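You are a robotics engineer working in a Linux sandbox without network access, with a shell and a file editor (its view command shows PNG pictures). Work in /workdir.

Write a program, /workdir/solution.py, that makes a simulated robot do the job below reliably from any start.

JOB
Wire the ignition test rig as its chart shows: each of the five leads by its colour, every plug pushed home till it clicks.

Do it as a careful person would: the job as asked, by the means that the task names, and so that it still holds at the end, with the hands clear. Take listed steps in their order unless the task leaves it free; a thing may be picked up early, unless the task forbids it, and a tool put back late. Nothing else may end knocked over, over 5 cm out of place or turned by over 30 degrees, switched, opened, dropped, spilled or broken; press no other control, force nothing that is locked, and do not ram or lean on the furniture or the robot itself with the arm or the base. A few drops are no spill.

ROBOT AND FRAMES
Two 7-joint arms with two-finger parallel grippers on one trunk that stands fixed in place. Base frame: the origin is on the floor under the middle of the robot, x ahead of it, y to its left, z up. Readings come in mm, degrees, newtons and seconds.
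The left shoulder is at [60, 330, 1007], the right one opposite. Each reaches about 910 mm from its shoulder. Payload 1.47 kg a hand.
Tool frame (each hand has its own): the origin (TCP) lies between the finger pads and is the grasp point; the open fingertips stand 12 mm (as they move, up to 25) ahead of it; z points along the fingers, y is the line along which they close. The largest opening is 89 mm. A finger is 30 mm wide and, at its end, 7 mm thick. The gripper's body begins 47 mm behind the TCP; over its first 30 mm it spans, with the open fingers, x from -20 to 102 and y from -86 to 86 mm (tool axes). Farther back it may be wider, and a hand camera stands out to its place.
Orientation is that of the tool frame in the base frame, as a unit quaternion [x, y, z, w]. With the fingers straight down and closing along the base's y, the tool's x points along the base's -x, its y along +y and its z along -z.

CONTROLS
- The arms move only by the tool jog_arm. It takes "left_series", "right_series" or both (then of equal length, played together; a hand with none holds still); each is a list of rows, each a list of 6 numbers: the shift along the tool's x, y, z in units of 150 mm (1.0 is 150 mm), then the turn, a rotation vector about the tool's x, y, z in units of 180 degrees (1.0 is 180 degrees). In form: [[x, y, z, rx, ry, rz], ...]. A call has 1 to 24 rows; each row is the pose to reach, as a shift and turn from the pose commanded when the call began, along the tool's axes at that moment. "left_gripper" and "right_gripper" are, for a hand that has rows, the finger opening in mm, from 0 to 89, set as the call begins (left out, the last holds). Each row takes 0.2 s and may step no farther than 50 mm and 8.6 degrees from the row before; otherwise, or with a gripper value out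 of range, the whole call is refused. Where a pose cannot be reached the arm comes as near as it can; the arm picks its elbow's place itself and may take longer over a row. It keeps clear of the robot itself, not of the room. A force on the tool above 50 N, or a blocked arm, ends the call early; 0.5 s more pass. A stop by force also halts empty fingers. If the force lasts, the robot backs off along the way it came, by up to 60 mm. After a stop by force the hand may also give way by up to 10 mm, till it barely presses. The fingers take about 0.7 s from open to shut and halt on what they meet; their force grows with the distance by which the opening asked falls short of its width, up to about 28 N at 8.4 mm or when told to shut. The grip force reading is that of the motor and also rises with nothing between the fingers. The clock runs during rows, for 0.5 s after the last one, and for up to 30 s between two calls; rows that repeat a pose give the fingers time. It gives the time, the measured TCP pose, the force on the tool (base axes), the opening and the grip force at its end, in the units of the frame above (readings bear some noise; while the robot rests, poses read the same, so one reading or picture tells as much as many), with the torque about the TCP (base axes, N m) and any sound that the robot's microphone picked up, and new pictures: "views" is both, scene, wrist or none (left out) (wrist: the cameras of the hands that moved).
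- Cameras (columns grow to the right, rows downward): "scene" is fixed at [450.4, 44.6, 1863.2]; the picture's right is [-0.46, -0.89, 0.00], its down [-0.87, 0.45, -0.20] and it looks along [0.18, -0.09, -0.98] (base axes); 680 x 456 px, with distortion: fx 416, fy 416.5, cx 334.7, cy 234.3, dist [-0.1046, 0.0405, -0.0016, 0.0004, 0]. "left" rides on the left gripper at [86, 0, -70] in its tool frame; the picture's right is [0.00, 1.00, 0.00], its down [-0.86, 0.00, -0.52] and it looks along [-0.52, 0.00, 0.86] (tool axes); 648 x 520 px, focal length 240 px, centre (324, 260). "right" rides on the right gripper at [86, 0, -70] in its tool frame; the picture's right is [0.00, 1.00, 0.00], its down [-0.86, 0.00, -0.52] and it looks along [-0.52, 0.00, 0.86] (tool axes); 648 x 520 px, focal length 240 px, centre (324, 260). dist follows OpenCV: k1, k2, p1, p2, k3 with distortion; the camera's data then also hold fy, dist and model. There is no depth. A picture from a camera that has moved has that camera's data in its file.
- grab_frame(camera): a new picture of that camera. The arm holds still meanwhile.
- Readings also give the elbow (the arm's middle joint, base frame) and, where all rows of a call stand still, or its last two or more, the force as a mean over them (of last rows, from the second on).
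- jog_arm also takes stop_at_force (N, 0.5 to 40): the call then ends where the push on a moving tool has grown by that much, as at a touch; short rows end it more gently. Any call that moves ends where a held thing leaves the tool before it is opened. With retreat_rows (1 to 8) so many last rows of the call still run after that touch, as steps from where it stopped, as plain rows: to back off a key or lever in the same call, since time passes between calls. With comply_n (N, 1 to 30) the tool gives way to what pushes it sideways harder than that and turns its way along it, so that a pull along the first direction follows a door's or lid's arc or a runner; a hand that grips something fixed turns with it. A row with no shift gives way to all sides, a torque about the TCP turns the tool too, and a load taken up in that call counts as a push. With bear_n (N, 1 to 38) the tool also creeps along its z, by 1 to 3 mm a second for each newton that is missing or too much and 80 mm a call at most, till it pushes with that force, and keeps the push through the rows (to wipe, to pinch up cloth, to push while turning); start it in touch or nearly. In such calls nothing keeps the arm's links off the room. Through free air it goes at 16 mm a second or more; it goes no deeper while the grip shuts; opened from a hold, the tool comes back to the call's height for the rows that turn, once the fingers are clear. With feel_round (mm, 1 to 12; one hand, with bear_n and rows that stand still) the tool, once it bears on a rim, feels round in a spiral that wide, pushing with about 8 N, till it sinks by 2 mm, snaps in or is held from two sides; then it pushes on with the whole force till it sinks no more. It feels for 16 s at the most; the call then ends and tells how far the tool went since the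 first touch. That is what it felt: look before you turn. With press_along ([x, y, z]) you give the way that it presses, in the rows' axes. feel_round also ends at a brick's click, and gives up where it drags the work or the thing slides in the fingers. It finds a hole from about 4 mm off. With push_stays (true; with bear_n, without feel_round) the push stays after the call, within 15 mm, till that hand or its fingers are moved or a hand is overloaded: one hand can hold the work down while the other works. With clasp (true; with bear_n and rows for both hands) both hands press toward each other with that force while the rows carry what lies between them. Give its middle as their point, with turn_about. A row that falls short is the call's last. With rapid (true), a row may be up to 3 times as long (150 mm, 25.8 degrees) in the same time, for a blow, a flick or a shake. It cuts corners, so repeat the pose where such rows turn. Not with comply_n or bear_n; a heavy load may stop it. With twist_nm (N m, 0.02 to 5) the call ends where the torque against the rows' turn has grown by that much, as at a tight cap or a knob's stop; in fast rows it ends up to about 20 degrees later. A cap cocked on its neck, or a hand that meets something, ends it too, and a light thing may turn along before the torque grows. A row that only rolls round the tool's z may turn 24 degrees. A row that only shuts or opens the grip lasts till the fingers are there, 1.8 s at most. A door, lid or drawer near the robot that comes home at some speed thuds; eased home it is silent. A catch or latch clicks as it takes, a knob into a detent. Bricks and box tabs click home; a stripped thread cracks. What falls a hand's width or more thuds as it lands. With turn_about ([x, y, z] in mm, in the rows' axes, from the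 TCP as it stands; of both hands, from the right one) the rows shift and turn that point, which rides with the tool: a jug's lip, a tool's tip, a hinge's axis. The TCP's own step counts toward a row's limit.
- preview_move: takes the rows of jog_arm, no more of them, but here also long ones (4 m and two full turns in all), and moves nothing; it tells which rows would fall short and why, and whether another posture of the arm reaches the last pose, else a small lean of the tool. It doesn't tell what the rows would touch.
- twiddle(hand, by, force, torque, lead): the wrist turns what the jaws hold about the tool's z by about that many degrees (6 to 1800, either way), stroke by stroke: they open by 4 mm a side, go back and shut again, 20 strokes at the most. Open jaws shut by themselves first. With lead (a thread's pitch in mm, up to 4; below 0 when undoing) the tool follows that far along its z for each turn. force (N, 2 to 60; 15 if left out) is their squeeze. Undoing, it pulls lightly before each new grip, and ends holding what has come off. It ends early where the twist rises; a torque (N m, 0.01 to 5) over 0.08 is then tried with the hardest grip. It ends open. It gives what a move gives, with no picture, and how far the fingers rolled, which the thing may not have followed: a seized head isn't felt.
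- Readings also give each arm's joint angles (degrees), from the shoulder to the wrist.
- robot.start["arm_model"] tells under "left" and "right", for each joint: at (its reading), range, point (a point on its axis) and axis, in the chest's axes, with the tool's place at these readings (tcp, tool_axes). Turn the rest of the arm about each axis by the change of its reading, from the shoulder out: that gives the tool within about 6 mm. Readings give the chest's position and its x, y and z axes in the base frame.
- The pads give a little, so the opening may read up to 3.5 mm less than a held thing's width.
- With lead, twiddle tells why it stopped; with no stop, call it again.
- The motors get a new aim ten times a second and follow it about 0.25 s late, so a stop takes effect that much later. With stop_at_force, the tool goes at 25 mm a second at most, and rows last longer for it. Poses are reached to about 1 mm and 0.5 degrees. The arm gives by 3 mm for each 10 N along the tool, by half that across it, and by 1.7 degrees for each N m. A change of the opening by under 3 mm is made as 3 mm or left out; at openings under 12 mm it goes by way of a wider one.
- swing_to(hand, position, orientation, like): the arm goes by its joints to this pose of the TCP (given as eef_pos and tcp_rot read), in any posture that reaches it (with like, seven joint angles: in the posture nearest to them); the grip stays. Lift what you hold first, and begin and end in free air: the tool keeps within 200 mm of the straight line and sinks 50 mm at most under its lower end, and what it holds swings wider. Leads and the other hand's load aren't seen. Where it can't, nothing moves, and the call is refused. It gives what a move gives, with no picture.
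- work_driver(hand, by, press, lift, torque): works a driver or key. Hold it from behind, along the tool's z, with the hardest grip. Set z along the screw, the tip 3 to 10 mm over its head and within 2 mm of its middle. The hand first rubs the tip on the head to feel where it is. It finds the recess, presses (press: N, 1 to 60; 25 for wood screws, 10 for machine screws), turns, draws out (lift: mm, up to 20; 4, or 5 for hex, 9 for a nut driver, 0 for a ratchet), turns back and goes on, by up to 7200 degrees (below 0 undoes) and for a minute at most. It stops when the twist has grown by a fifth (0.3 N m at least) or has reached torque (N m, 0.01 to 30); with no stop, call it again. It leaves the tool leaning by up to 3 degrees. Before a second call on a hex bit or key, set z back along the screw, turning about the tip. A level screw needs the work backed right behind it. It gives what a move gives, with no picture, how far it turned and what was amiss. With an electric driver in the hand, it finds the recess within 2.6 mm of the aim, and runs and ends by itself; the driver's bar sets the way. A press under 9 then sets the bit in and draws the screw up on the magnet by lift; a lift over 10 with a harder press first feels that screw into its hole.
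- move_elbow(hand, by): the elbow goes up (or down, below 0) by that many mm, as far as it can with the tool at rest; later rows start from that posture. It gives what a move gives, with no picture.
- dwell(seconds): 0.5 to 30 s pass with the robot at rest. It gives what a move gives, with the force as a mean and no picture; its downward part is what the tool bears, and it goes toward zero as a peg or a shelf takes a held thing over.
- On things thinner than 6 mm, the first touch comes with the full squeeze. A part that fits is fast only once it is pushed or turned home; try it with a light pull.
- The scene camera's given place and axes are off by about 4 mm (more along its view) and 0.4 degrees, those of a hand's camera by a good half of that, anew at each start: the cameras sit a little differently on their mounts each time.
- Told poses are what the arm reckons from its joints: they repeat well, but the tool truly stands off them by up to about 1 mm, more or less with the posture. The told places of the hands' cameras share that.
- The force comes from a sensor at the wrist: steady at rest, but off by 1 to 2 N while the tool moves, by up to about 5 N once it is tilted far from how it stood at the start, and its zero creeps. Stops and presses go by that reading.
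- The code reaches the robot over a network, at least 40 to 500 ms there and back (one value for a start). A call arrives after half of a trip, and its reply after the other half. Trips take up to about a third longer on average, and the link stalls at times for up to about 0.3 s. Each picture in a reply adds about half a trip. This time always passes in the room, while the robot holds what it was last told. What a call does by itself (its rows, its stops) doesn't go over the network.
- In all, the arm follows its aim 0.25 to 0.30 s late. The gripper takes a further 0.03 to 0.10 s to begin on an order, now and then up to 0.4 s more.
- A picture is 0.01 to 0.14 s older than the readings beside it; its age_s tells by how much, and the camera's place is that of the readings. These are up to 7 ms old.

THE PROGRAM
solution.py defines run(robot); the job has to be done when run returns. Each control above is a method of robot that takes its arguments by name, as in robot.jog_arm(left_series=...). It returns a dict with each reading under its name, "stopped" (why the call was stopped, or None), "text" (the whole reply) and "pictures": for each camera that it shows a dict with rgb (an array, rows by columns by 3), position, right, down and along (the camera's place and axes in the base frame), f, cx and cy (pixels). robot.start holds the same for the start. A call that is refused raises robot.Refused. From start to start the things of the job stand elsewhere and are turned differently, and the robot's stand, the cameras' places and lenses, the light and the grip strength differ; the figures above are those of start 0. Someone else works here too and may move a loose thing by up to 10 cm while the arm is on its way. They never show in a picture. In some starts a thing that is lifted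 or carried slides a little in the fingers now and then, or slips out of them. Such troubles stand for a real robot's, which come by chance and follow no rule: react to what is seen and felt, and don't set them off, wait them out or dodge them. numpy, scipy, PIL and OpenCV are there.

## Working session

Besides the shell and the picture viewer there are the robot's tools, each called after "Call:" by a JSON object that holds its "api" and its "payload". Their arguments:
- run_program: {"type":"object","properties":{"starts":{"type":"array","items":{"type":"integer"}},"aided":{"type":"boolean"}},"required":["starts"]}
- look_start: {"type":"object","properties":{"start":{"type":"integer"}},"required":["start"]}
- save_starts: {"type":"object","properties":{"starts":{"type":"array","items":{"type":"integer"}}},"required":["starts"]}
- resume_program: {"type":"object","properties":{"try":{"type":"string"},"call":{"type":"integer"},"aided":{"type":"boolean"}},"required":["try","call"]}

Start 0 reads:
clock: 0.0
left_eef_pos: [433.1, 163.4, 1068.2]
left_tcp_rot: [0.0, 1.0, 0.0, 0.0]
left_wrist_force: [0.0, 0.0, 0.0]
left_torque: [0.0, 0.0, 0.0]
left_opening: 88.8
left_grip_force: 0.1
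left_joint angles: [39.7, -14.1, -13.6, 114.6, -3.3, 79.2, -152.9]
left_elbow: [50.8, 354.0, 1304.1]
right_eef_pos: [430.6, -170.5, 1062.0]
right_tcp_rot: [0.0, 1.0, 0.0, 0.001]
right_wrist_force: [0.0, 0.0, 0.0]
right_torque: [0.0, 0.0, 0.0]
right_opening: 88.8
right_grip_force: 0.0
right_joint angles: [84.3, -25.3, -49.5, 115.9, -19.2, 81.5, -139.4]
right_elbow: [90.9, -428.0, 1287.1]
chest position: [0.1, -0.1, 1006.9]
chest axes: [[1.0, 0.0004, 0.0], [-0.0004, 1.0, 0.0], [0.0, 0.0, 1.0]]
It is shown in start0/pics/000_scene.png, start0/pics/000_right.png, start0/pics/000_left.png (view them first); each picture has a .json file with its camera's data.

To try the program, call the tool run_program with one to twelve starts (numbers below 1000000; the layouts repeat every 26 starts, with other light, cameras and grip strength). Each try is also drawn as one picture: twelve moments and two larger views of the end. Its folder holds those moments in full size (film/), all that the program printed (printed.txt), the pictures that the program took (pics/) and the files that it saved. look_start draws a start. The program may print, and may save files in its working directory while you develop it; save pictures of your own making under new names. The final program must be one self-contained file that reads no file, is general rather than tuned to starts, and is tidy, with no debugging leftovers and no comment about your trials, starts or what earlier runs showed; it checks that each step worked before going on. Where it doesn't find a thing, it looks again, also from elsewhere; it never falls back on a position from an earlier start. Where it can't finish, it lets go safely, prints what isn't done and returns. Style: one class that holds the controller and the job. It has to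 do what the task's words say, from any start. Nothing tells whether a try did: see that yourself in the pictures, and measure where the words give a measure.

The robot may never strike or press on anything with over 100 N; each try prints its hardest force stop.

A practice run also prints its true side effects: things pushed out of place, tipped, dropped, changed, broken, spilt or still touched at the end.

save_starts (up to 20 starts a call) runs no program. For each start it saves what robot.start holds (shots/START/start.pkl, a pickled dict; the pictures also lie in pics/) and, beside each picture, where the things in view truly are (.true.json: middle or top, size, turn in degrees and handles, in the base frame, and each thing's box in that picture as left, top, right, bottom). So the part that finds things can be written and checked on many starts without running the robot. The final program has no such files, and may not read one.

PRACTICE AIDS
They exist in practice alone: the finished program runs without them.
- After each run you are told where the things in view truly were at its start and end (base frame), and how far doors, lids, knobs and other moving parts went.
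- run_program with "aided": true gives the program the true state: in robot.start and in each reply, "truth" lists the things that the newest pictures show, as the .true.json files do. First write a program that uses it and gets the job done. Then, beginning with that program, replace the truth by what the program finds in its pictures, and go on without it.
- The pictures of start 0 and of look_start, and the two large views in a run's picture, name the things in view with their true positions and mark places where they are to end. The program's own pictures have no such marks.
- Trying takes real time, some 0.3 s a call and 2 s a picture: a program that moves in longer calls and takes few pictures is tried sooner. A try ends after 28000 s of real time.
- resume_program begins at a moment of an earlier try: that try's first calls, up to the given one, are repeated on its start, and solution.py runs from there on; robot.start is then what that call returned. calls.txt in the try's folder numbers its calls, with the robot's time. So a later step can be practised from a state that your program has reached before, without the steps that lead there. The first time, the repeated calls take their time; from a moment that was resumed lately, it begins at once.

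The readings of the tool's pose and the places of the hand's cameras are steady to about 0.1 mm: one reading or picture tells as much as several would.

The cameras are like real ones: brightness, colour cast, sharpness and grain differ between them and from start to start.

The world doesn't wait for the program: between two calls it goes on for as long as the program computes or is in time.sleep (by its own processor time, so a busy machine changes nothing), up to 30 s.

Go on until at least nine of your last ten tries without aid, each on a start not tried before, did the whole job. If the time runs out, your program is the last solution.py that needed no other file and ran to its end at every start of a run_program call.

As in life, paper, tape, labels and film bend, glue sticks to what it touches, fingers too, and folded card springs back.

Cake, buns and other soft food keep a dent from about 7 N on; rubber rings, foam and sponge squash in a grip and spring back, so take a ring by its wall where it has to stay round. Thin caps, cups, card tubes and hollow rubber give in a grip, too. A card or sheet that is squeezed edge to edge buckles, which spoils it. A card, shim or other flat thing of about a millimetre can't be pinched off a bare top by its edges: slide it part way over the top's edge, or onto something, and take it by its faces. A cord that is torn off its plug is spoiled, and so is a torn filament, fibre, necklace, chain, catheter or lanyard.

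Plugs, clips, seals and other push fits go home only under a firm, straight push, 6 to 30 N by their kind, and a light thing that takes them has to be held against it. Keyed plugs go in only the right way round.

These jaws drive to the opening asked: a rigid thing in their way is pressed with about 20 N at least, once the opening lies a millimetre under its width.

```bash
cd /workdir; ls -laR . | head -50; cat start0/pics/*.json; nproc; free -g; python3 -c "import cv2, numpy, scipy; print(cv2.__version__, numpy.__version__, scipy.__version__)"
```

```text
.:
total 16
drwxr-xr-x  4 agent agent 4096 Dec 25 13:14 .
drwxr-xr-x 22 root  root  4096 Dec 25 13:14 ..
drwxr-xr-x  2 agent agent 4096 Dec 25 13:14 pics
drwxr-xr-x  3 agent agent 4096 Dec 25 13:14 start0

./pics:
total 8
drwxr-xr-x 2 agent agent 4096 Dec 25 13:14 .
drwxr-xr-x 4 agent agent 4096 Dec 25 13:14 ..

./start0:
total 12
drwxr-xr-x 3 agent agent 4096 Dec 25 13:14 .
drwxr-xr-x 4 agent agent 4096 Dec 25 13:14 ..
drwxr-xr-x 2 agent agent 4096 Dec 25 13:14 pics

./start0/pics:
total 1336
drwxr-xr-x 2 agent agent   4096 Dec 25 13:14 .
drwxr-xr-x 3 agent agent   4096 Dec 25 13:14 ..
-rw-r--r-- 1 agent agent    193 Jan  1  1970 000_left.json
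-rw-r--r-- 1 agent agent 455987 Jan  1  1970 000_left.png
-rw-r--r-- 1 agent agent    194 Jan  1  1970 000_right.json
-rw-r--r-- 1 agent agent 409809 Jan  1  1970 000_right.png
-rw-r--r-- 1 agent agent    275 Jan  1  1970 000_scene.json
-rw-r--r-- 1 agent agent 471841 Jan  1  1970 000_scene.png
{"position": [347.9, 164.9, 1139.2], "right": [-0.0024, 1.0, -0.0004], "down": [0.8561, 0.0023, 0.5167], "along": [0.5167, 0.001, -0.8561], "f": 239.6, "cx": 324.0, "cy": 260.0, "age_s": 0.036}{"position": [345.0, -170.9, 1132.5], "right": [-0.0021, 1.0, -0.0009], "down": [0.8552, 0.0022, 0.5183], "along": [0.5183, 0.0004, -0.8552], "f": 239.6, "cx": 324.0, "cy": 260.0, "age_s": 0.04}{"position": [450.4, 44.6, 1863.2], "right": [-0.4614, -0.8872, 0.0], "down": [-0.8695, 0.4522, -0.1987], "along": [0.1763, -0.0917, -0.9801], "f": 416.0, "cx": 334.7, "cy": 234.3, "fy": 416.5, "dist": [-0.1046, 0.0405, -0.0016, 0.0004, 0], "model": "radial", "age_s": 0.043}2
               total        used        free      shared  buff/cache   available
Mem:               3           0           3           0           0           3
Swap:              0           0           0
4.12.0 2.3.5 1.16.1
```

View /workdir/start0/pics/000_scene.png

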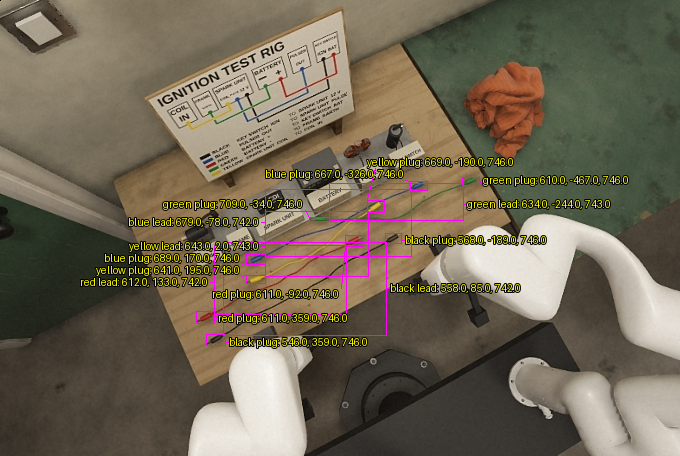

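View /workdir/start0/pics/000_right.png

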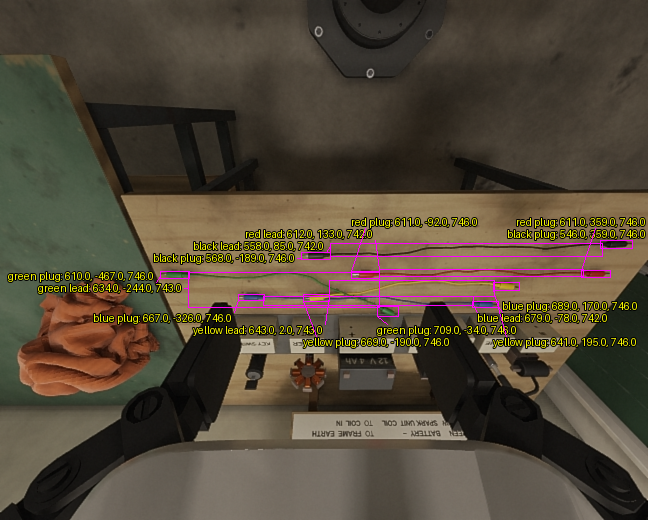

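View /workdir/start0/pics/000_left.png

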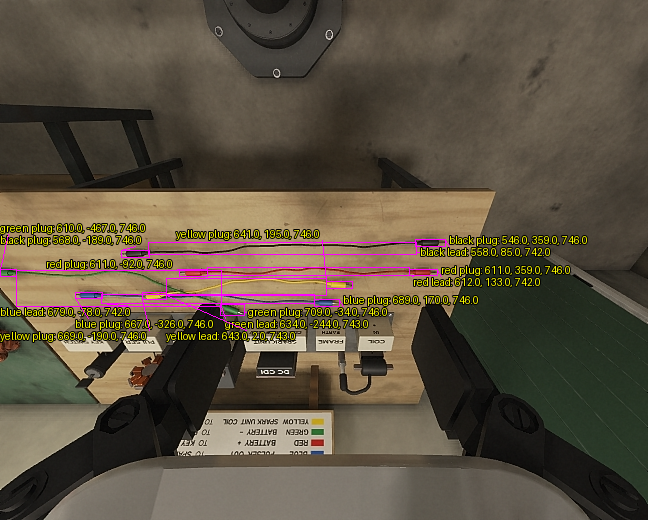

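Call:
{"api": "save_starts", "payload": {"starts": [0,1,2,3,4,5,6,7,8,9,10,11,12,13,14,15,16,17,18,19]}}

```text
shots/0: start.pkl, pics/000_scene.true.json, pics/000_right.true.json, pics/000_left.true.json
shots/1: start.pkl, pics/000_scene.true.json, pics/000_right.true.json, pics/000_left.true.json
shots/2: start.pkl, pics/000_scene.true.json, pics/000_right.true.json, pics/000_left.true.json
shots/3: start.pkl, pics/000_scene.true.json, pics/000_right.true.json, pics/000_left.true.json
shots/4: start.pkl, pics/000_scene.true.json, pics/000_right.true.json, pics/000_left.true.json
shots/5: start.pkl, pics/000_scene.true.json, pics/000_right.true.json, pics/000_left.true.json
shots/6: start.pkl, pics/000_scene.true.json, pics/000_right.true.json, pics/000_left.true.json
shots/7: start.pkl, pics/000_scene.true.json, pics/000_right.true.json, pics/000_left.true.json
shots/8: start.pkl, pics/000_scene.true.json, pics/000_right.true.json, pics/000_left.true.json
shots/9: start.pkl, pics/000_scene.true.json, pics/000_right.true.json, pics/000_left.true.json
shots/10: start.pkl, pics/000_scene.true.json, pics/000_right.true.json, pics/000_left.true.json
shots/11: start.pkl, pics/000_scene.true.json, pics/000_right.true.json, pics/000_left.true.json
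shots/12: start.pkl, pics/000_scene.true.json, pics/000_right.true.json, pics/000_left.true.json
shots/13: start.pkl, pics/000_scene.true.json, pics/000_right.true.json, pics/000_left.true.json
shots/14: start.pkl, pics/000_scene.true.json, pics/000_right.true.json, pics/000_left.true.json
shots/15: start.pkl, pics/000_scene.true.json, pics/000_right.true.json, pics/000_left.true.json
shots/16: start.pkl, pics/000_scene.true.json, pics/000_right.true.json, pics/000_left.true.json
shots/17: start.pkl, pics/000_scene.true.json, pics/000_right.true.json, pics/000_left.true.json
shots/18: start.pkl, pics/000_scene.true.json, pics/000_right.true.json, pics/000_left.true.json
shots/19: start.pkl, pics/000_scene.true.json, pics/000_right.true.json, pics/000_left.true.json
```

Call:
{"api": "save_starts", "payload": {"starts": [20,21,22,23,24,25,26,27,28,29,30,31,32,33,34,35,36,37,38,39]}}

```text
shots/20: start.pkl, pics/000_scene.true.json, pics/000_right.true.json, pics/000_left.true.json
shots/21: start.pkl, pics/000_scene.true.json, pics/000_right.true.json, pics/000_left.true.json
shots/22: start.pkl, pics/000_scene.true.json, pics/000_right.true.json, pics/000_left.true.json
shots/23: start.pkl, pics/000_scene.true.json, pics/000_right.true.json, pics/000_left.true.json
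shots/24: start.pkl, pics/000_scene.true.json, pics/000_right.true.json, pics/000_left.true.json
shots/25: start.pkl, pics/000_scene.true.json, pics/000_right.true.json, pics/000_left.true.json
shots/26: start.pkl, pics/000_scene.true.json, pics/000_right.true.json, pics/000_left.true.json
shots/27: start.pkl, pics/000_scene.true.json, pics/000_right.true.json, pics/000_left.true.json
shots/28: start.pkl, pics/000_scene.true.json, pics/000_right.true.json, pics/000_left.true.json
shots/29: start.pkl, pics/000_scene.true.json, pics/000_right.true.json, pics/000_left.true.json
shots/30: start.pkl, pics/000_scene.true.json, pics/000_right.true.json, pics/000_left.true.json
shots/31: start.pkl, pics/000_scene.true.json, pics/000_right.true.json, pics/000_left.true.json
shots/32: start.pkl, pics/000_scene.true.json, pics/000_right.true.json, pics/000_left.true.json
shots/33: start.pkl, pics/000_scene.true.json, pics/000_right.true.json, pics/000_left.true.json
shots/34: start.pkl, pics/000_scene.true.json, pics/000_right.true.json, pics/000_left.true.json
shots/35: start.pkl, pics/000_scene.true.json, pics/000_right.true.json, pics/000_left.true.json
shots/36: start.pkl, pics/000_scene.true.json, pics/000_right.true.json, pics/000_left.true.json
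shots/37: start.pkl, pics/000_scene.true.json, pics/000_right.true.json, pics/000_left.true.json
shots/38: start.pkl, pics/000_scene.true.json, pics/000_right.true.json, pics/000_left.true.json
shots/39: start.pkl, pics/000_scene.true.json, pics/000_right.true.json, pics/000_left.true.json
```

```bash
cd /workdir; ls -laR shots/0; cat shots/0/pics/000_scene.true.json; python3 -c "
import pickle
d=pickle.load(open('shots/0/start.pkl','rb'))
for k,v in d.items():
    if k=='pictures':
        for c,p in v.items(): print(c,{a:(b if a!='rgb' else b.shape) for a,b in p.items()})
    else: print(k,':',v)
"; pip list 2>/dev/null; fc-list | head
```

```text
shots/0:
total 2900
drwxr-xr-x  3 agent agent    4096 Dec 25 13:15 .
drwxr-xr-x 42 agent agent    4096 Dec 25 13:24 ..
drwxr-xr-x  2 agent agent    4096 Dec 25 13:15 pics
-rw-r--r--  1 agent agent 2956744 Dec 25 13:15 start.pkl

shots/0/pics:
total 1352
drwxr-xr-x 2 agent agent   4096 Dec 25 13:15 .
drwxr-xr-x 3 agent agent   4096 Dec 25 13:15 ..
-rw-r--r-- 1 agent agent    193 Jan  1  1970 000_left.json
-rw-r--r-- 1 agent agent 458958 Jan  1  1970 000_left.png
-rw-r--r-- 1 agent agent   2756 Jan  1  1970 000_left.true.json
-rw-r--r-- 1 agent agent    194 Jan  1  1970 000_right.json
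-rw-r--r-- 1 agent agent 411894 Jan  1  1970 000_right.png
-rw-r--r-- 1 agent agent   2761 Jan  1  1970 000_right.true.json
-rw-r--r-- 1 agent agent    275 Jan  1  1970 000_scene.json
-rw-r--r-- 1 agent agent 471452 Jan  1  1970 000_scene.png
-rw-r--r-- 1 agent agent   2761 Jan  1  1970 000_scene.true.json
{"time_s": 0.0, "things": [{"name": "black lead", "centre": [558.0, 85.0, 742.0], "corners": [[547.0, 334.0, 746.0], [567.0, -164.0, 746.0], [567.0, -164.0, 746.0], [547.0, 334.0, 746.0]], "top_z": 746.0, "box": [223, 242, 386, 335]}, {"name": "black plug", "centre": [546.0, 359.0, 746.0], "size": [13.0, 13.0, 54.0], "yaw": 2.0, "tilt": 90, "foot_top_z": [740.0, 753.0], "box": [206, 334, 225, 345]}, {"name": "black plug", "centre": [568.0, -189.0, 746.0], "size": [13.0, 13.0, 54.0], "yaw": -178.0, "tilt": 90, "foot_top_z": [740.0, 753.0], "box": [385, 233, 401, 243]}, {"name": "blue lead", "centre": [679.0, -78.0, 742.0], "corners": [[668.0, -301.0, 746.0], [668.0, -301.0, 746.0], [688.0, 145.0, 746.0], [688.0, 145.0, 746.0]], "top_z": 746.0, "box": [265, 189, 411, 256]}, {"name": "blue plug", "centre": [689.0, 170.0, 746.0], "size": [13.0, 13.0, 54.0], "yaw": -3.0, "tilt": 90, "foot_top_z": [740.0, 753.0], "box": [246, 254, 265, 264]}, {"name": "blue plug", "centre": [667.0, -326.0, 746.0], "size": [13.0, 13.0, 54.0], "yaw": 177.0, "tilt": 90, "foot_top_z": [740.0, 753.0], "box": [410, 181, 427, 190]}, {"name": "red lead", "centre": [612.0, 133.0, 742.0], "corners": [[611.0, 334.0, 746.0], [611.0, -67.0, 746.0], [611.0, -67.0, 746.0], [611.0, 334.0, 746.0]], "top_z": 746.0, "box": [214, 245, 346, 314]}, {"name": "red plug", "centre": [611.0, 359.0, 746.0], "size": [13.0, 13.0, 54.0], "yaw": 0.0, "tilt": 90, "foot_top_z": [740.0, 753.0], "box": [196, 311, 214, 323]}, {"name":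 "red plug", "centre": [611.0, -92.0, 746.0], "size": [13.0, 13.0, 54.0], "yaw": 180.0, "tilt": 90, "foot_top_z": [740.0, 753.0], "box": [345, 235, 363, 246]}, {"name": "green lead", "centre": [634.0, -244.0, 743.0], "corners": [[612.0, -442.0, 746.0], [612.0, -442.0, 746.0], [697.0, -56.0, 747.0], [697.0, -56.0, 747.0]], "top_z": 747.0, "box": [329, 183, 463, 220]}, {"name": "green plug", "centre": [709.0, -34.0, 746.0], "size": [13.0, 13.0, 54.0], "yaw": 74.0, "tilt": 90, "foot_top_z": [740.0, 753.0], "box": [309, 217, 329, 221]}, {"name": "green plug", "centre": [610.0, -467.0, 746.0], "size": [13.0, 13.0, 54.0], "yaw": 176.0, "tilt": 90, "foot_top_z": [740.0, 753.0], "box": [462, 177, 479, 185]}, {"name": "yellow lead", "centre": [643.0, 2.0, 743.0], "corners": [[637.0, 171.0, 746.0], [666.0, -165.0, 746.0], [666.0, -165.0, 746.0], [637.0, 171.0, 746.0]], "top_z": 746.0, "box": [265, 211, 368, 276]}, {"name": "yellow plug", "centre": [641.0, 195.0, 746.0], "size": [13.0, 13.0, 54.0], "yaw": -7.0, "tilt": 90, "foot_top_z": [740.0, 753.0], "box": [246, 275, 265, 283]}, {"name": "yellow plug", "centre": [669.0, -190.0, 746.0], "size": [13.0, 13.0, 54.0], "yaw": -175.0, "tilt": 90, "foot_top_z": [740.0, 753.0], "box": [367, 200, 384, 212]}]}stopped : None
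text : clock: 0.0
left_eef_pos: [433.1, 163.4, 1068.2]
left_tcp_rot: [0.0, 1.0, 0.0, 0.0]
left_wrist_force: [0.0, 0.0, 0.0]
left_torque: [0.0, 0.0, 0.0]
left_opening: 88.8
left_grip_force: 0.1
left_joint angles: [39.7, -14.1, -13.6, 114.6, -3.3, 79.2, -152.9]
left_elbow: [50.8, 354.0, 1304.1]
right_eef_pos: [430.6, -170.5, 1062.0]
right_tcp_rot: [0.0, 1.0, 0.0, 0.001]
right_wrist_force: [0.0, 0.0, 0.0]
right_torque: [0.0, 0.0, 0.0]
right_opening: 88.8
right_grip_force: 0.0
right_joint angles: [84.3, -25.3, -49.5, 115.9, -19.2, 81.5, -139.4]
right_elbow: [90.9, -428.0, 1287.1]
chest position: [0.1, -0.1, 1006.9]
chest axes: [[1.0, 0.0004, 0.0], [-0.0004, 1.0, 0.0], [0.0, 0.0, 1.0]]
clock : 0.0
left_eef_pos : [433.1, 163.4, 1068.2]
left_tcp_rot : [0.0, 1.0, 0.0, 0.0]
left_wrist_force : [0.0, 0.0, 0.0]
left_torque : [0.0, 0.0, 0.0]
left_opening : 88.8
left_grip_force : 0.1
left_joint angles : [39.7, -14.1, -13.6, 114.6, -3.3, 79.2, -152.9]
left_elbow : [50.8, 354.0, 1304.1]
right_eef_pos : [430.6, -170.5, 1062.0]
right_tcp_rot : [0.0, 1.0, 0.0, 0.001]
right_wrist_force : [0.0, 0.0, 0.0]
right_torque : [0.0, 0.0, 0.0]
right_opening : 88.8
right_grip_force : 0.0
right_joint angles : [84.3, -25.3, -49.5, 115.9, -19.2, 81.5, -139.4]
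right_elbow : [90.9, -428.0, 1287.1]
chest position : [0.1, -0.1, 1006.9]
chest axes : [[1.0, 0.0004, 0.0], [-0.0004, 1.0, 0.0], [0.0, 0.0, 1.0]]
scene {'position': array([ 450.4,   44.6, 1863.2]), 'right': array([-0.4614, -0.8872,  0.    ]), 'down': array([-0.8695,  0.4522, -0.1987]), 'along': array([ 0.1763, -0.0917, -0.9801]), 'f': 416.0, 'cx': 334.7, 'cy': 234.3, 'fy': 416.5, 'dist': array([-0.1046,  0.0405, -0.0016,  0.0004,  0.    ]), 'model': 'radial', 'age_s': 0.043, 'rgb': (456, 680, 3)}
right {'position': array([ 345. , -170.9, 1132.5]), 'right': array([-2.1e-03,  1.0e+00, -9.0e-04]), 'down': array([0.8552, 0.0022, 0.5183]), 'along': array([ 5.183e-01,  4.000e-04, -8.552e-01]), 'f': 239.6, 'cx': 324.0, 'cy': 260.0, 'age_s': 0.04, 'rgb': (520, 648, 3)}
left {'position': array([ 347.9,  164.9, 1139.2]), 'right': array([-2.4e-03,  1.0e+00, -4.0e-04]), 'down': array([0.8561, 0.0023, 0.5167]), 'along': array([ 0.5167,  0.001 , -0.8561]), 'f': 239.6, 'cx': 324.0, 'cy': 260.0, 'age_s': 0.036, 'rgb': (520, 648, 3)}
arm_model : {'left': {'at': [39.68, -14.12, -13.61, 114.6, -3.34, 79.16, -152.89], 'range': [[-175.0, 175.0], [-116.0, 118.0], [-175.0, 175.0], [-3.0, 181.0], [-175.0, 175.0], [-95.0, 178.0], [-175.0, 175.0]], 'point': [[60.0, 330.0, 0.0], [60.0, 330.0, 0.0], [5.0, 375.6, 284.1], [51.0, 353.6, 296.6], [365.5, 197.8, 308.1], [365.5, 197.8, 308.1], [433.1, 163.1, 211.1]], 'axis': [[0.0, 0.0, -1.0], [0.6385, 0.7696, 0.0], [0.1878, -0.1558, -0.9698], [0.4449, 0.8938, -0.0574], [-0.8744, 0.4473, 0.1882], [0.4554, 0.8903, -0.0002], [0.0002, 0.0001, 1.0]], 'slides': [False, False, False, False, False, False, False], 'tcp': [433.1, 163.1, 61.3], 'tool_axes': [[-1.0, -0.0003, 0.0002], [-0.0003, 1.0, -0.0001], [-0.0002, -0.0001, -1.0]]}, 'right': {'at': [84.3, -25.27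, -49.52, 115.94, -19.24, 81.52, -139.42], 'range': [[-175.0, 175.0], [-116.0, 118.0], [-175.0, 175.0], [-3.0, 181.0], [-175.0, 175.0], [-95.0, 178.0], [-175.0, 175.0]], 'point': [[60.0, -330.0, 0.0], [60.0, -330.0, 0.0], [47.6, -454.4, 265.0], [90.4, -427.7, 279.5], [372.5, -219.8, 301.8], [372.5, -219.8, 301.8], [430.4, -170.4, 204.9]], 'axis': [[0.0, 0.0, 1.0], [-0.9951, 0.0993, 0.0], [-0.0424, -0.4247, 0.9043], [-0.5777, 0.7489, 0.3247], [0.7516, 0.6432, -0.1463], [-0.6504, 0.7596, -0.0013], [0.0017, -0.0003, -1.0]], 'slides': [False, False, False, False, False, False, False], 'tcp': [430.6, -170.4, 55.1], 'tool_axes': [[-1.0, 0.0002, -0.0017], [0.0002, 1.0, -0.0003], [0.0017, -0.0003, -1.0]]}}bash: fc-list: command not found
```

```bash
cd /workdir; mkdir -p v; cat > crop.py <<'E'
import sys,cv2,pickle,numpy as np
def load(s): return pickle.load(open(f'/workdir/shots/{s}/start.pkl','rb'))
def save(n,im): cv2.imwrite(f'/workdir/v/{n}.png',im[...,::-1] if im.ndim==3 else im)
def up(im,k): return cv2.resize(im,None,fx=k,fy=k,interpolation=cv2.INTER_CUBIC)
E
python3 -c "
from crop import *
d=load(0)
save('a',up(d['pictures']['scene']['rgb'][0:390,110:520],3.2))
save('b',up(d['pictures']['right']['rgb'][180:470,140:648][::-1,::-1],3))
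ims=[load(s)['pictures']['scene']['rgb'] for s in range(1,7)]
save('c',np.vstack([np.hstack(ims[i:i+2]) for i in (0,2,4)]) if len(set(i.shape for i in ims))==1 else ims[0])
print([load(s)['pictures']['scene']['rgb'].shape for s in range(40)])
print([load(s)['pictures']['left']['rgb'].shape for s in range(40)])
"
```

```text
[(456, 680, 3), (456, 680, 3), (456, 680, 3), (456, 680, 3), (456, 680, 3), (456, 680, 3), (456, 680, 3), (456, 680, 3), (456, 680, 3), (456, 680, 3), (456, 680, 3), (456, 680, 3), (456, 680, 3), (456, 680, 3), (456, 680, 3), (456, 680, 3), (456, 680, 3), (456, 680, 3), (456, 680, 3), (456, 680, 3), (456, 680, 3), (456, 680, 3), (456, 680, 3), (456, 680, 3), (456, 680, 3), (456, 680, 3), (456, 680, 3), (456, 680, 3), (456, 680, 3), (456, 680, 3), (456, 680, 3), (456, 680, 3), (456, 680, 3), (456, 680, 3), (456, 680, 3), (456, 680, 3), (456, 680, 3), (456, 680, 3), (456, 680, 3), (456, 680, 3)]
[(520, 648, 3), (520, 648, 3), (520, 648, 3), (520, 648, 3), (520, 648, 3), (520, 648, 3), (520, 648, 3), (520, 648, 3), (520, 648, 3), (520, 648, 3), (520, 648, 3), (520, 648, 3), (520, 648, 3), (520, 648, 3), (520, 648, 3), (520, 648, 3), (520, 648, 3), (520, 648, 3), (520, 648, 3), (520, 648, 3), (520, 648, 3), (520, 648, 3), (520, 648, 3), (520, 648, 3), (520, 648, 3), (520, 648, 3), (520, 648, 3), (520, 648, 3), (520, 648, 3), (520, 648, 3), (520, 648, 3), (520, 648, 3), (520, 648, 3), (520, 648, 3), (520, 648, 3), (520, 648, 3), (520, 648, 3), (520, 648, 3), (520, 648, 3), (520, 648, 3)]
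```

View /workdir/v/a.png

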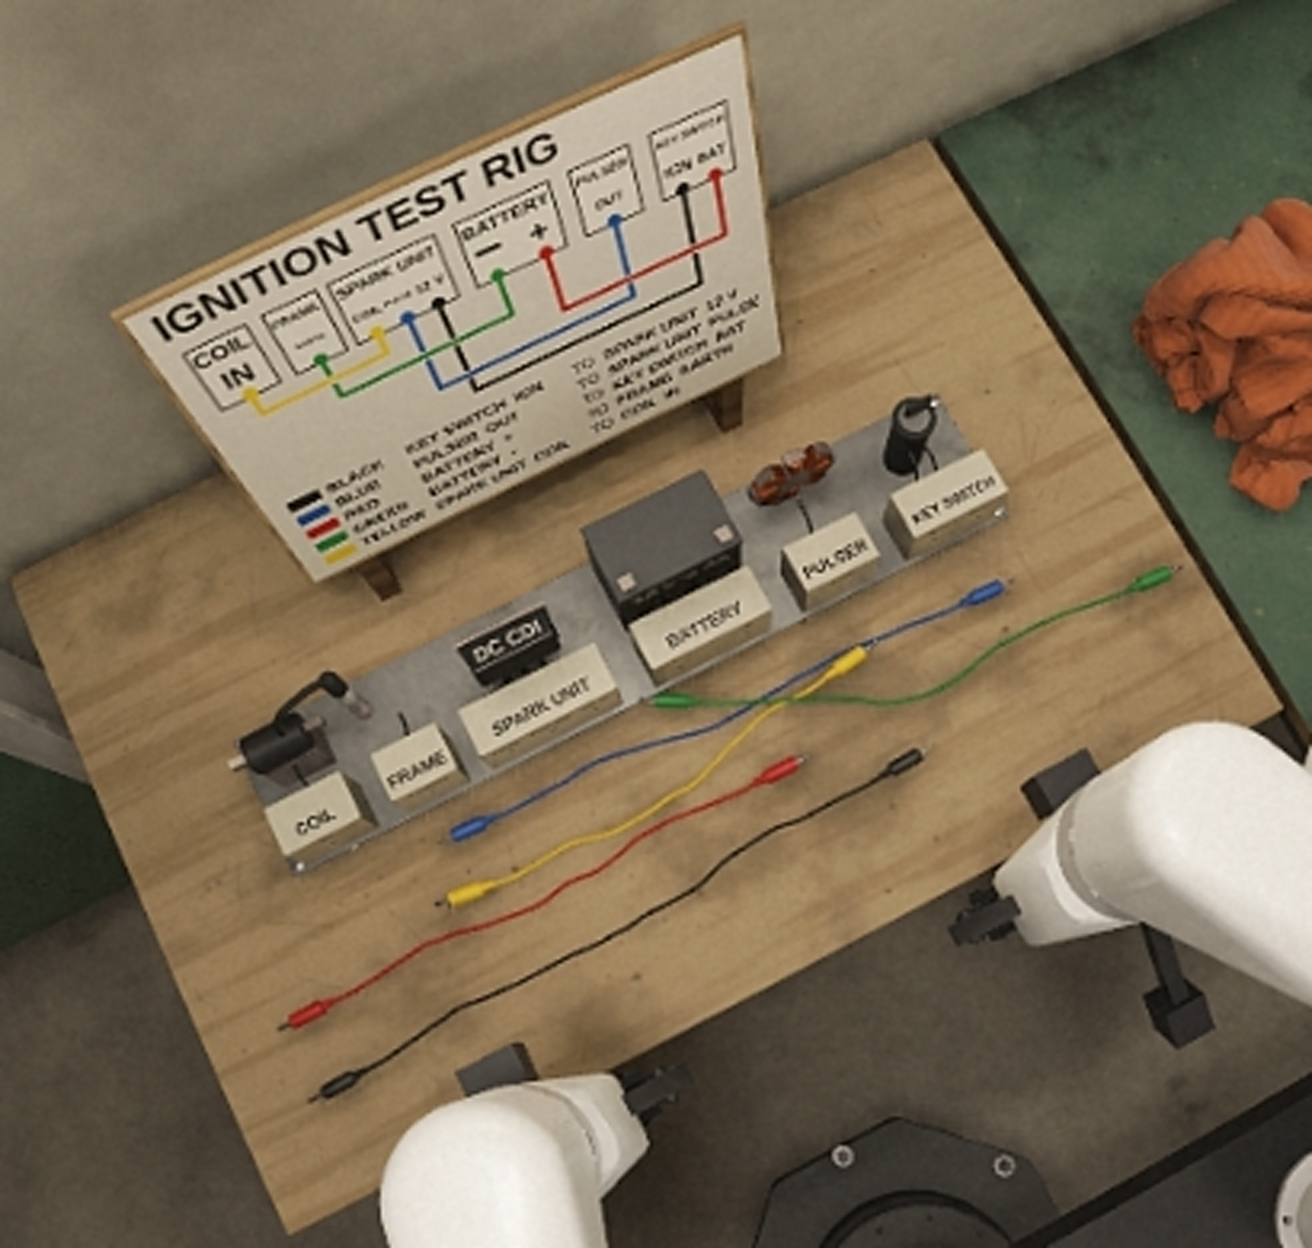

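View /workdir/v/b.png

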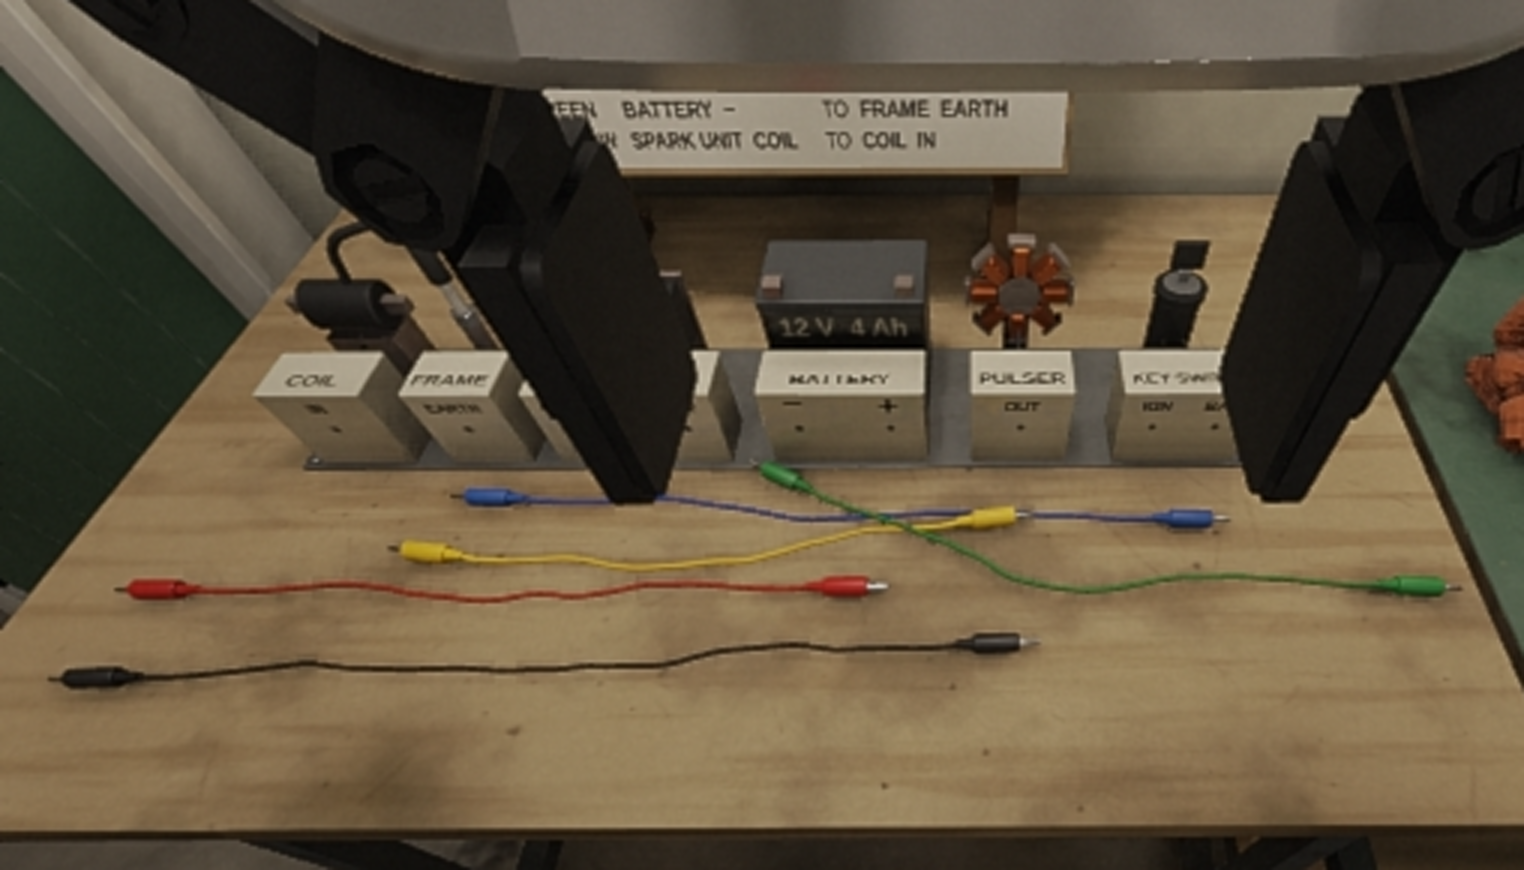

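View /workdir/v/c.png

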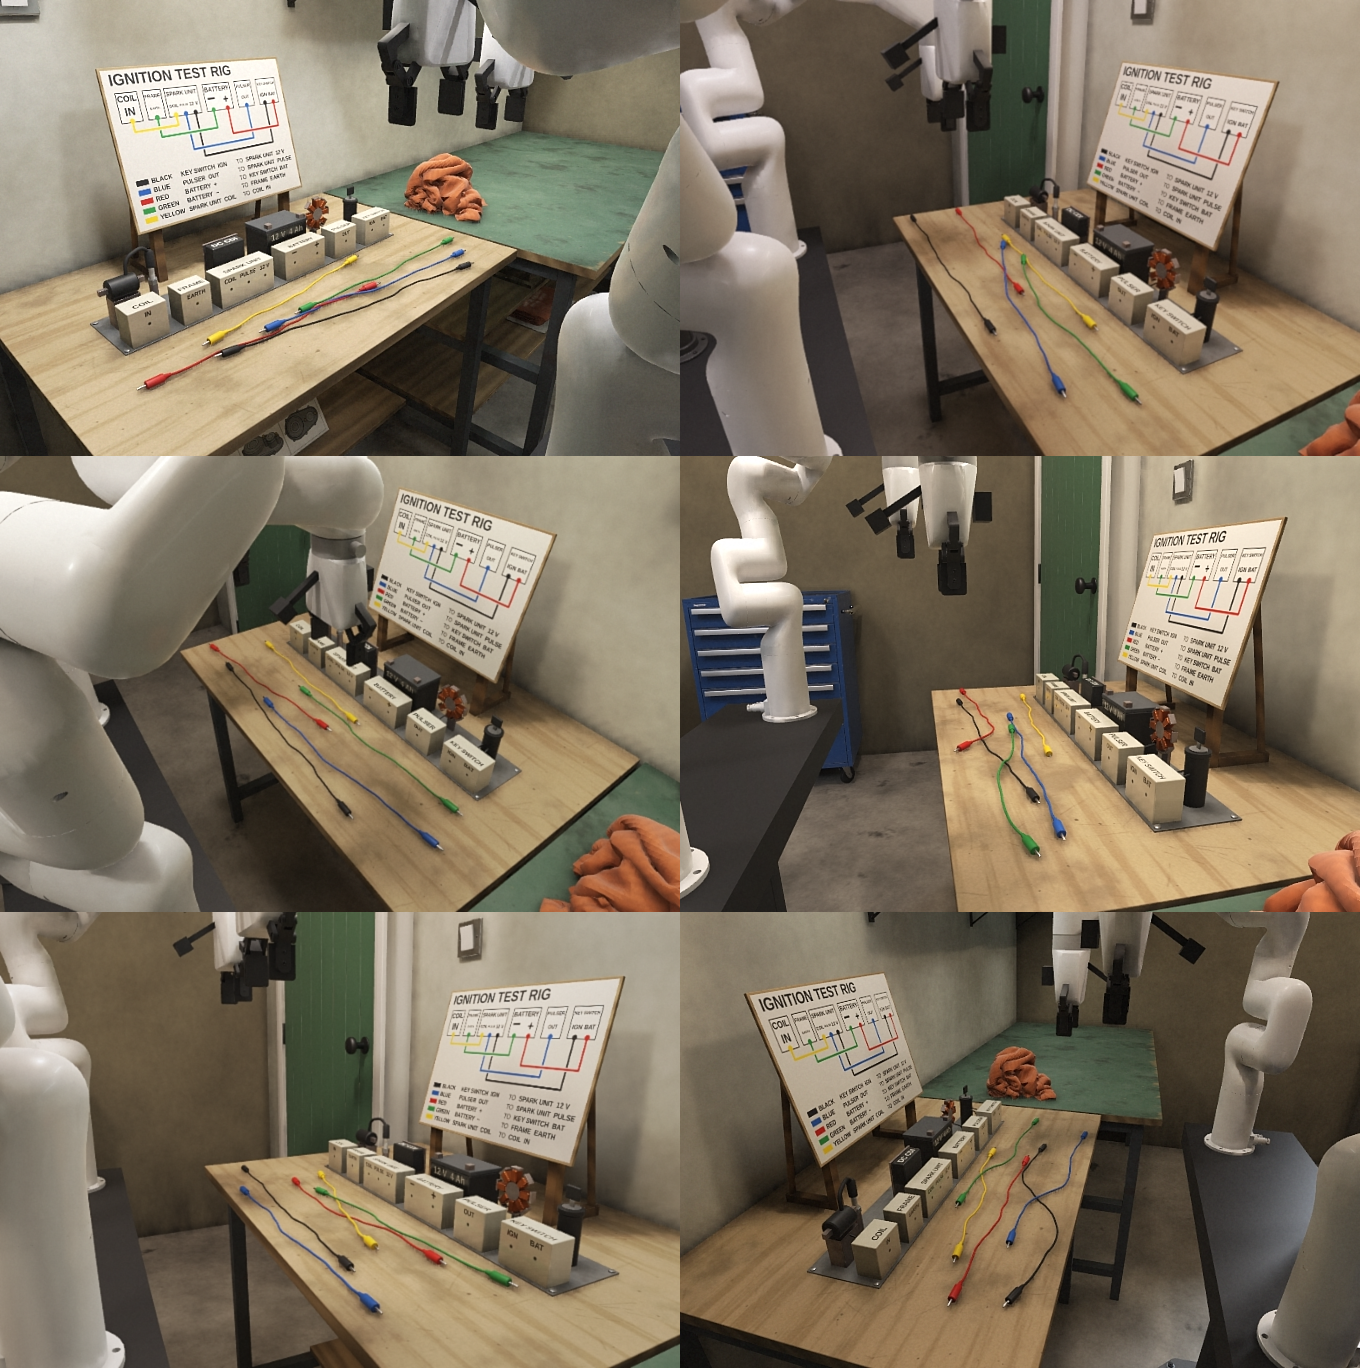

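```bash
cd /workdir; python3 -c "
from crop import *
for j,rg in enumerate([range(7,13),range(13,19),range(19,25),range(25,31)]):
    ims=[load(s)['pictures']['scene']['rgb'] for s in rg]
    save('c%d'%j,np.vstack([np.hstack(ims[i:i+2]) for i in (0,2,4)]))
import json
for s in range(40):
    d=load(s)
    t={}
    for c in ('scene','left','right'):
        for th in json.load(open(f'shots/{s}/pics/000_{c}.true.json'))['things']:
            t[(th['name'],tuple(th['centre']))]=th
    P=np.array([k[1] for k in t if 'plug' in k[0]])
    print(s,len(P),P.min(0),P.max(0),d['left_eef_pos'],d['right_eef_pos'],d['chest position'],d['pictures']['scene']['position'],d['pictures']['left']['f'], set(k[0] for k in t if 'plug' not in k[0] and 'lead' not in k[0]))
"
```

```text
0 10 [ 546. -467.  746.] [709. 359. 746.] [433.1, 163.4, 1068.2] [430.6, -170.5, 1062.0] [0.1, -0.1, 1006.9] [ 450.4   44.6 1863.2] 239.6 set()
1 10 [ 496. -331.  746.] [693. 425. 747.] [339.9, 193.9, 1138.4] [382.3, -83.1, 1091.8] [0.1, -0.1, 1007.0] [  18.7  695.1 1226.3] 239.6 set()
2 10 [ 398. -382.  746.] [575. 404. 746.] [425.5, 181.3, 1043.2] [360.3, -153.5, 1112.4] [0.1, -0.1, 1007.0] [ 129.2 -790.5 1229.8] 239.6 set()
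3 10 [ 407. -347.  746.] [571. 453. 746.] [415.6, 203.8, 1052.5] [446.2, -122.8, 1032.5] [-0.1, 0.0, 1007.0] [  81.7 -639.9 1406.2] 239.6 set()
4 10 [ 453. -335.  746.] [640. 447. 747.] [363.3, 145.4, 1111.2] [429.2, -174.9, 1056.9] [-0.1, -0.1, 1007.0] [ 387.5 -836.  1076.9] 239.6 set()
5 10 [ 386. -373.  746.] [589. 309. 747.] [374.4, 114.8, 1127.7] [329.1, -212.8, 1134.3] [-0.1, 0.1, 1007.1] [ 124.7 -833.1 1068.8] 239.6 set()
6 10 [ 435. -341.  746.] [641. 352. 746.] [365.0, 143.0, 1135.1] [474.2, -133.6, 1057.7] [-0.1, 0.2, 1007.0] [ 342.4  811.9 1230.2] 239.6 set()
7 10 [ 444. -351.  746.] [623. 363. 747.] [365.6, 140.4, 1081.5] [344.2, -185.9, 1102.3] [-0.0, -0.2, 1007.1] [ 209.9 -814.8 1083.7] 239.6 set()
8 10 [ 433. -406.  746.] [620. 372. 746.] [420.5, 192.0, 1071.1] [444.5, -129.4, 1033.0] [-0.2, -0.0, 1006.8] [ 274.4 -896.  1188.6] 239.6 set()
9 10 [ 439. -334.  746.] [646. 346. 747.] [439.4, 147.1, 1057.1] [421.2, -190.2, 1046.6] [0.0, 0.2, 1007.0] [ 139.2  782.2 1087.8] 239.6 set()
10 10 [ 489. -363.  746.] [660. 469. 747.] [556.3, 333.1, 1030.6] [368.8, -133.5, 1114.0] [0.0, 0.2, 1007.0] [ 327.4 -826.6 1236.6] 239.6 set()
11 10 [ 489. -416.  746.] [659. 246. 746.] [383.3, 79.0, 1077.4] [440.1, -265.4, 1105.6] [0.0, -0.0, 1007.0] [ 283.6  694.8 1241.6] 239.6 set()
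12 10 [ 435. -458.  746.] [648. 326. 746.] [433.5, 162.2, 1074.6] [410.0, -215.1, 1058.6] [0.0, 0.0, 1007.0] [  73.9 -862.2 1088.8] 239.6 set()
13 10 [ 553. -360.  746.] [687. 412. 747.] [341.1, 192.6, 1135.1] [377.5, -103.9, 1103.9] [0.1, -0.0, 1006.9] [ 402.7  920.1 1074.8] 239.6 set()
14 10 [ 419. -251.  746.] [602. 543. 747.] [405.4, 336.7, 1073.6] [461.2, -38.8, 1123.2] [0.1, -0.1, 1007.1] [ 122.2 -674.4 1202.5] 239.6 set()
15 10 [ 472. -266.  746.] [651. 463. 747.] [387.9, 252.4, 1130.6] [383.3, -77.7, 1069.1] [0.0, 0.1, 1006.9] [   9.2  813.5 1122.5] 239.6 set()
16 10 [ 519. -340.  746.] [675. 384. 747.] [421.2, 189.9, 1067.7] [397.2, -236.1, 1082.4] [0.0, 0.0, 1007.0] [   5.1  685.1 1086.1] 239.6 set()
17 10 [ 432. -386.  746.] [655. 398. 747.] [410.8, 213.8, 1092.7] [363.8, -144.5, 1129.8] [-0.0, 0.0, 1007.0] [  -6.2  745.  1110.8] 239.6 set()
18 10 [ 436. -386.  746.] [651. 347. 746.] [372.5, 120.9, 1077.3] [367.5, -135.4, 1120.4] [-0.1, -0.1, 1006.8] [ 245.6 -741.3 1398.3] 239.6 set()
19 10 [ 484. -285.  746.] [661. 475. 747.] [391.6, 247.3, 1115.1] [374.2, -115.3, 1096.2] [-0.2, 0.1, 1007.2] [ 157.   882.2 1087.7] 239.6 set()
20 10 [ 390. -438.  746.] [590. 375. 746.] [419.9, 195.1, 1088.6] [351.1, -173.3, 1096.3] [0.0, 0.0, 1007.0] [ 340.6 -136.2 1859.5] 239.6 set()
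21 10 [ 430. -447.  746.] [644. 261. 746.] [434.0, 161.6, 1065.2] [333.4, -205.3, 1125.1] [-0.0, 0.1, 1007.1] [ 444.4 -737.6 1556.7] 239.6 set()
22 10 [ 552. -399.  746.] [684. 354. 747.] [342.5, 614.0, 1080.9] [432.2, -166.5, 1034.0] [-0.0, -0.0, 1007.0] [ 435.7  347.3 1939.1] 239.6 set()
23 10 [ 437. -384.  746.] [625. 322. 746.] [362.3, 146.9, 1095.3] [435.0, -158.9, 1062.0] [0.1, -0.1, 1007.0] [ 199.6  767.4 1102. ] 239.6 set()
24 10 [ 454. -503.  746.] [637. 303. 747.] [373.4, 118.4, 1082.9] [416.0, -203.1, 1029.5] [-0.1, -0.0, 1007.0] [ -28.3  604.  1187.1] 239.6 set()
25 10 [ 444. -359.  746.] [634. 437. 746.] [447.1, 303.6, 1052.6] [385.5, -69.7, 1075.1] [0.1, 0.1, 1007.3] [ -41.3 -668.4 1079.7] 239.6 set()
26 10 [ 546. -467.  746.] [709. 359. 746.] [367.0, 136.3, 1103.6] [361.6, -150.2, 1130.8] [-0.0, 0.0, 1006.9] [ 458.1 -216.3 1855. ] 239.6 set()
27 10 [ 496. -331.  746.] [693. 425. 747.] [343.2, 188.2, 1117.8] [436.0, -153.7, 1030.5] [0.0, -0.1, 1006.8] [ 501.   156.5 1835.1] 239.6 set()
28 10 [ 398. -382.  746.] [575. 404. 746.] [442.8, 135.7, 1035.7] [422.7, -188.8, 1043.8] [-0.2, -0.0, 1007.1] [  55.5 -782.8 1137. ] 239.6 set()
29 10 [ 407. -347.  746.] [571. 453. 746.] [425.9, 180.4, 1035.8] [443.3, -132.7, 1059.2] [0.0, 0.2, 1007.1] [  11.4 -723.4 1116.5] 239.6 set()
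30 10 [ 453. -335.  746.] [640. 447. 747.] [400.8, 231.6, 1080.3] [376.1, -110.1, 1088.3] [0.1, -0.2, 1007.1] [ 380.1 -217.9 1803.4] 239.6 set()
31 10 [ 386. -373.  746.] [589. 309. 747.] [378.6, 99.9, 1071.4] [428.0, -262.8, 1130.6] [-0.0, 0.1, 1007.0] [ 392.3  183.2 1797.7] 239.6 set()
32 10 [ 435. -341.  746.] [641. 352. 746.] [462.7, 209.7, 1073.2] [358.4, -156.9, 1091.0] [-0.1, -0.0, 1006.9] [  92.4  738.6 1145.1] 239.6 set()
33 10 [ 444. -351.  746.] [623. 363. 747.] [377.0, 106.2, 1136.7] [422.4, -189.0, 1039.7] [-0.0, -0.2, 1007.0] [  54.4  728.  1168.9] 239.6 set()
34 10 [ 433. -405.  746.] [620. 372. 746.] [397.2, 238.0, 1069.0] [359.9, -153.5, 1130.6] [-0.0, 0.0, 1006.9] [ 298.3  887.5 1094.5] 239.6 set()
35 10 [ 439. -335.  746.] [646. 345. 747.] [439.6, 145.2, 1056.0] [366.8, -138.7, 1113.9] [0.1, 0.2, 1007.0] [ 433.9 -718.  1436.6] 239.6 set()
36 10 [ 489. -363.  746.] [660. 469. 747.] [328.0, 215.2, 1125.0] [435.3, -157.5, 1061.8] [-0.1, 0.1, 1006.8] [  95.6  877.9 1125.6] 239.6 set()
37 10 [ 489. -416.  746.] [659. 246. 746.] [449.7, 109.6, 1046.6] [409.2, -217.0, 1062.5] [-0.2, -0.1, 1007.0] [ 412.7 -345.5 1766.8] 239.6 set()
38 10 [ 435. -458.  746.] [648. 326. 746.] [371.4, 125.7, 1109.9] [366.2, -138.4, 1084.3] [-0.2, -0.1, 1007.1] [  82.7  717.4 1148.4] 239.6 set()
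39 10 [ 553. -360.  746.] [687. 412. 747.] [428.6, 175.0, 1063.7] [445.2, -126.9, 1038.1] [-0.1, 0.0, 1006.9] [ 332.7   93.  2190.4] 239.6 set()
```

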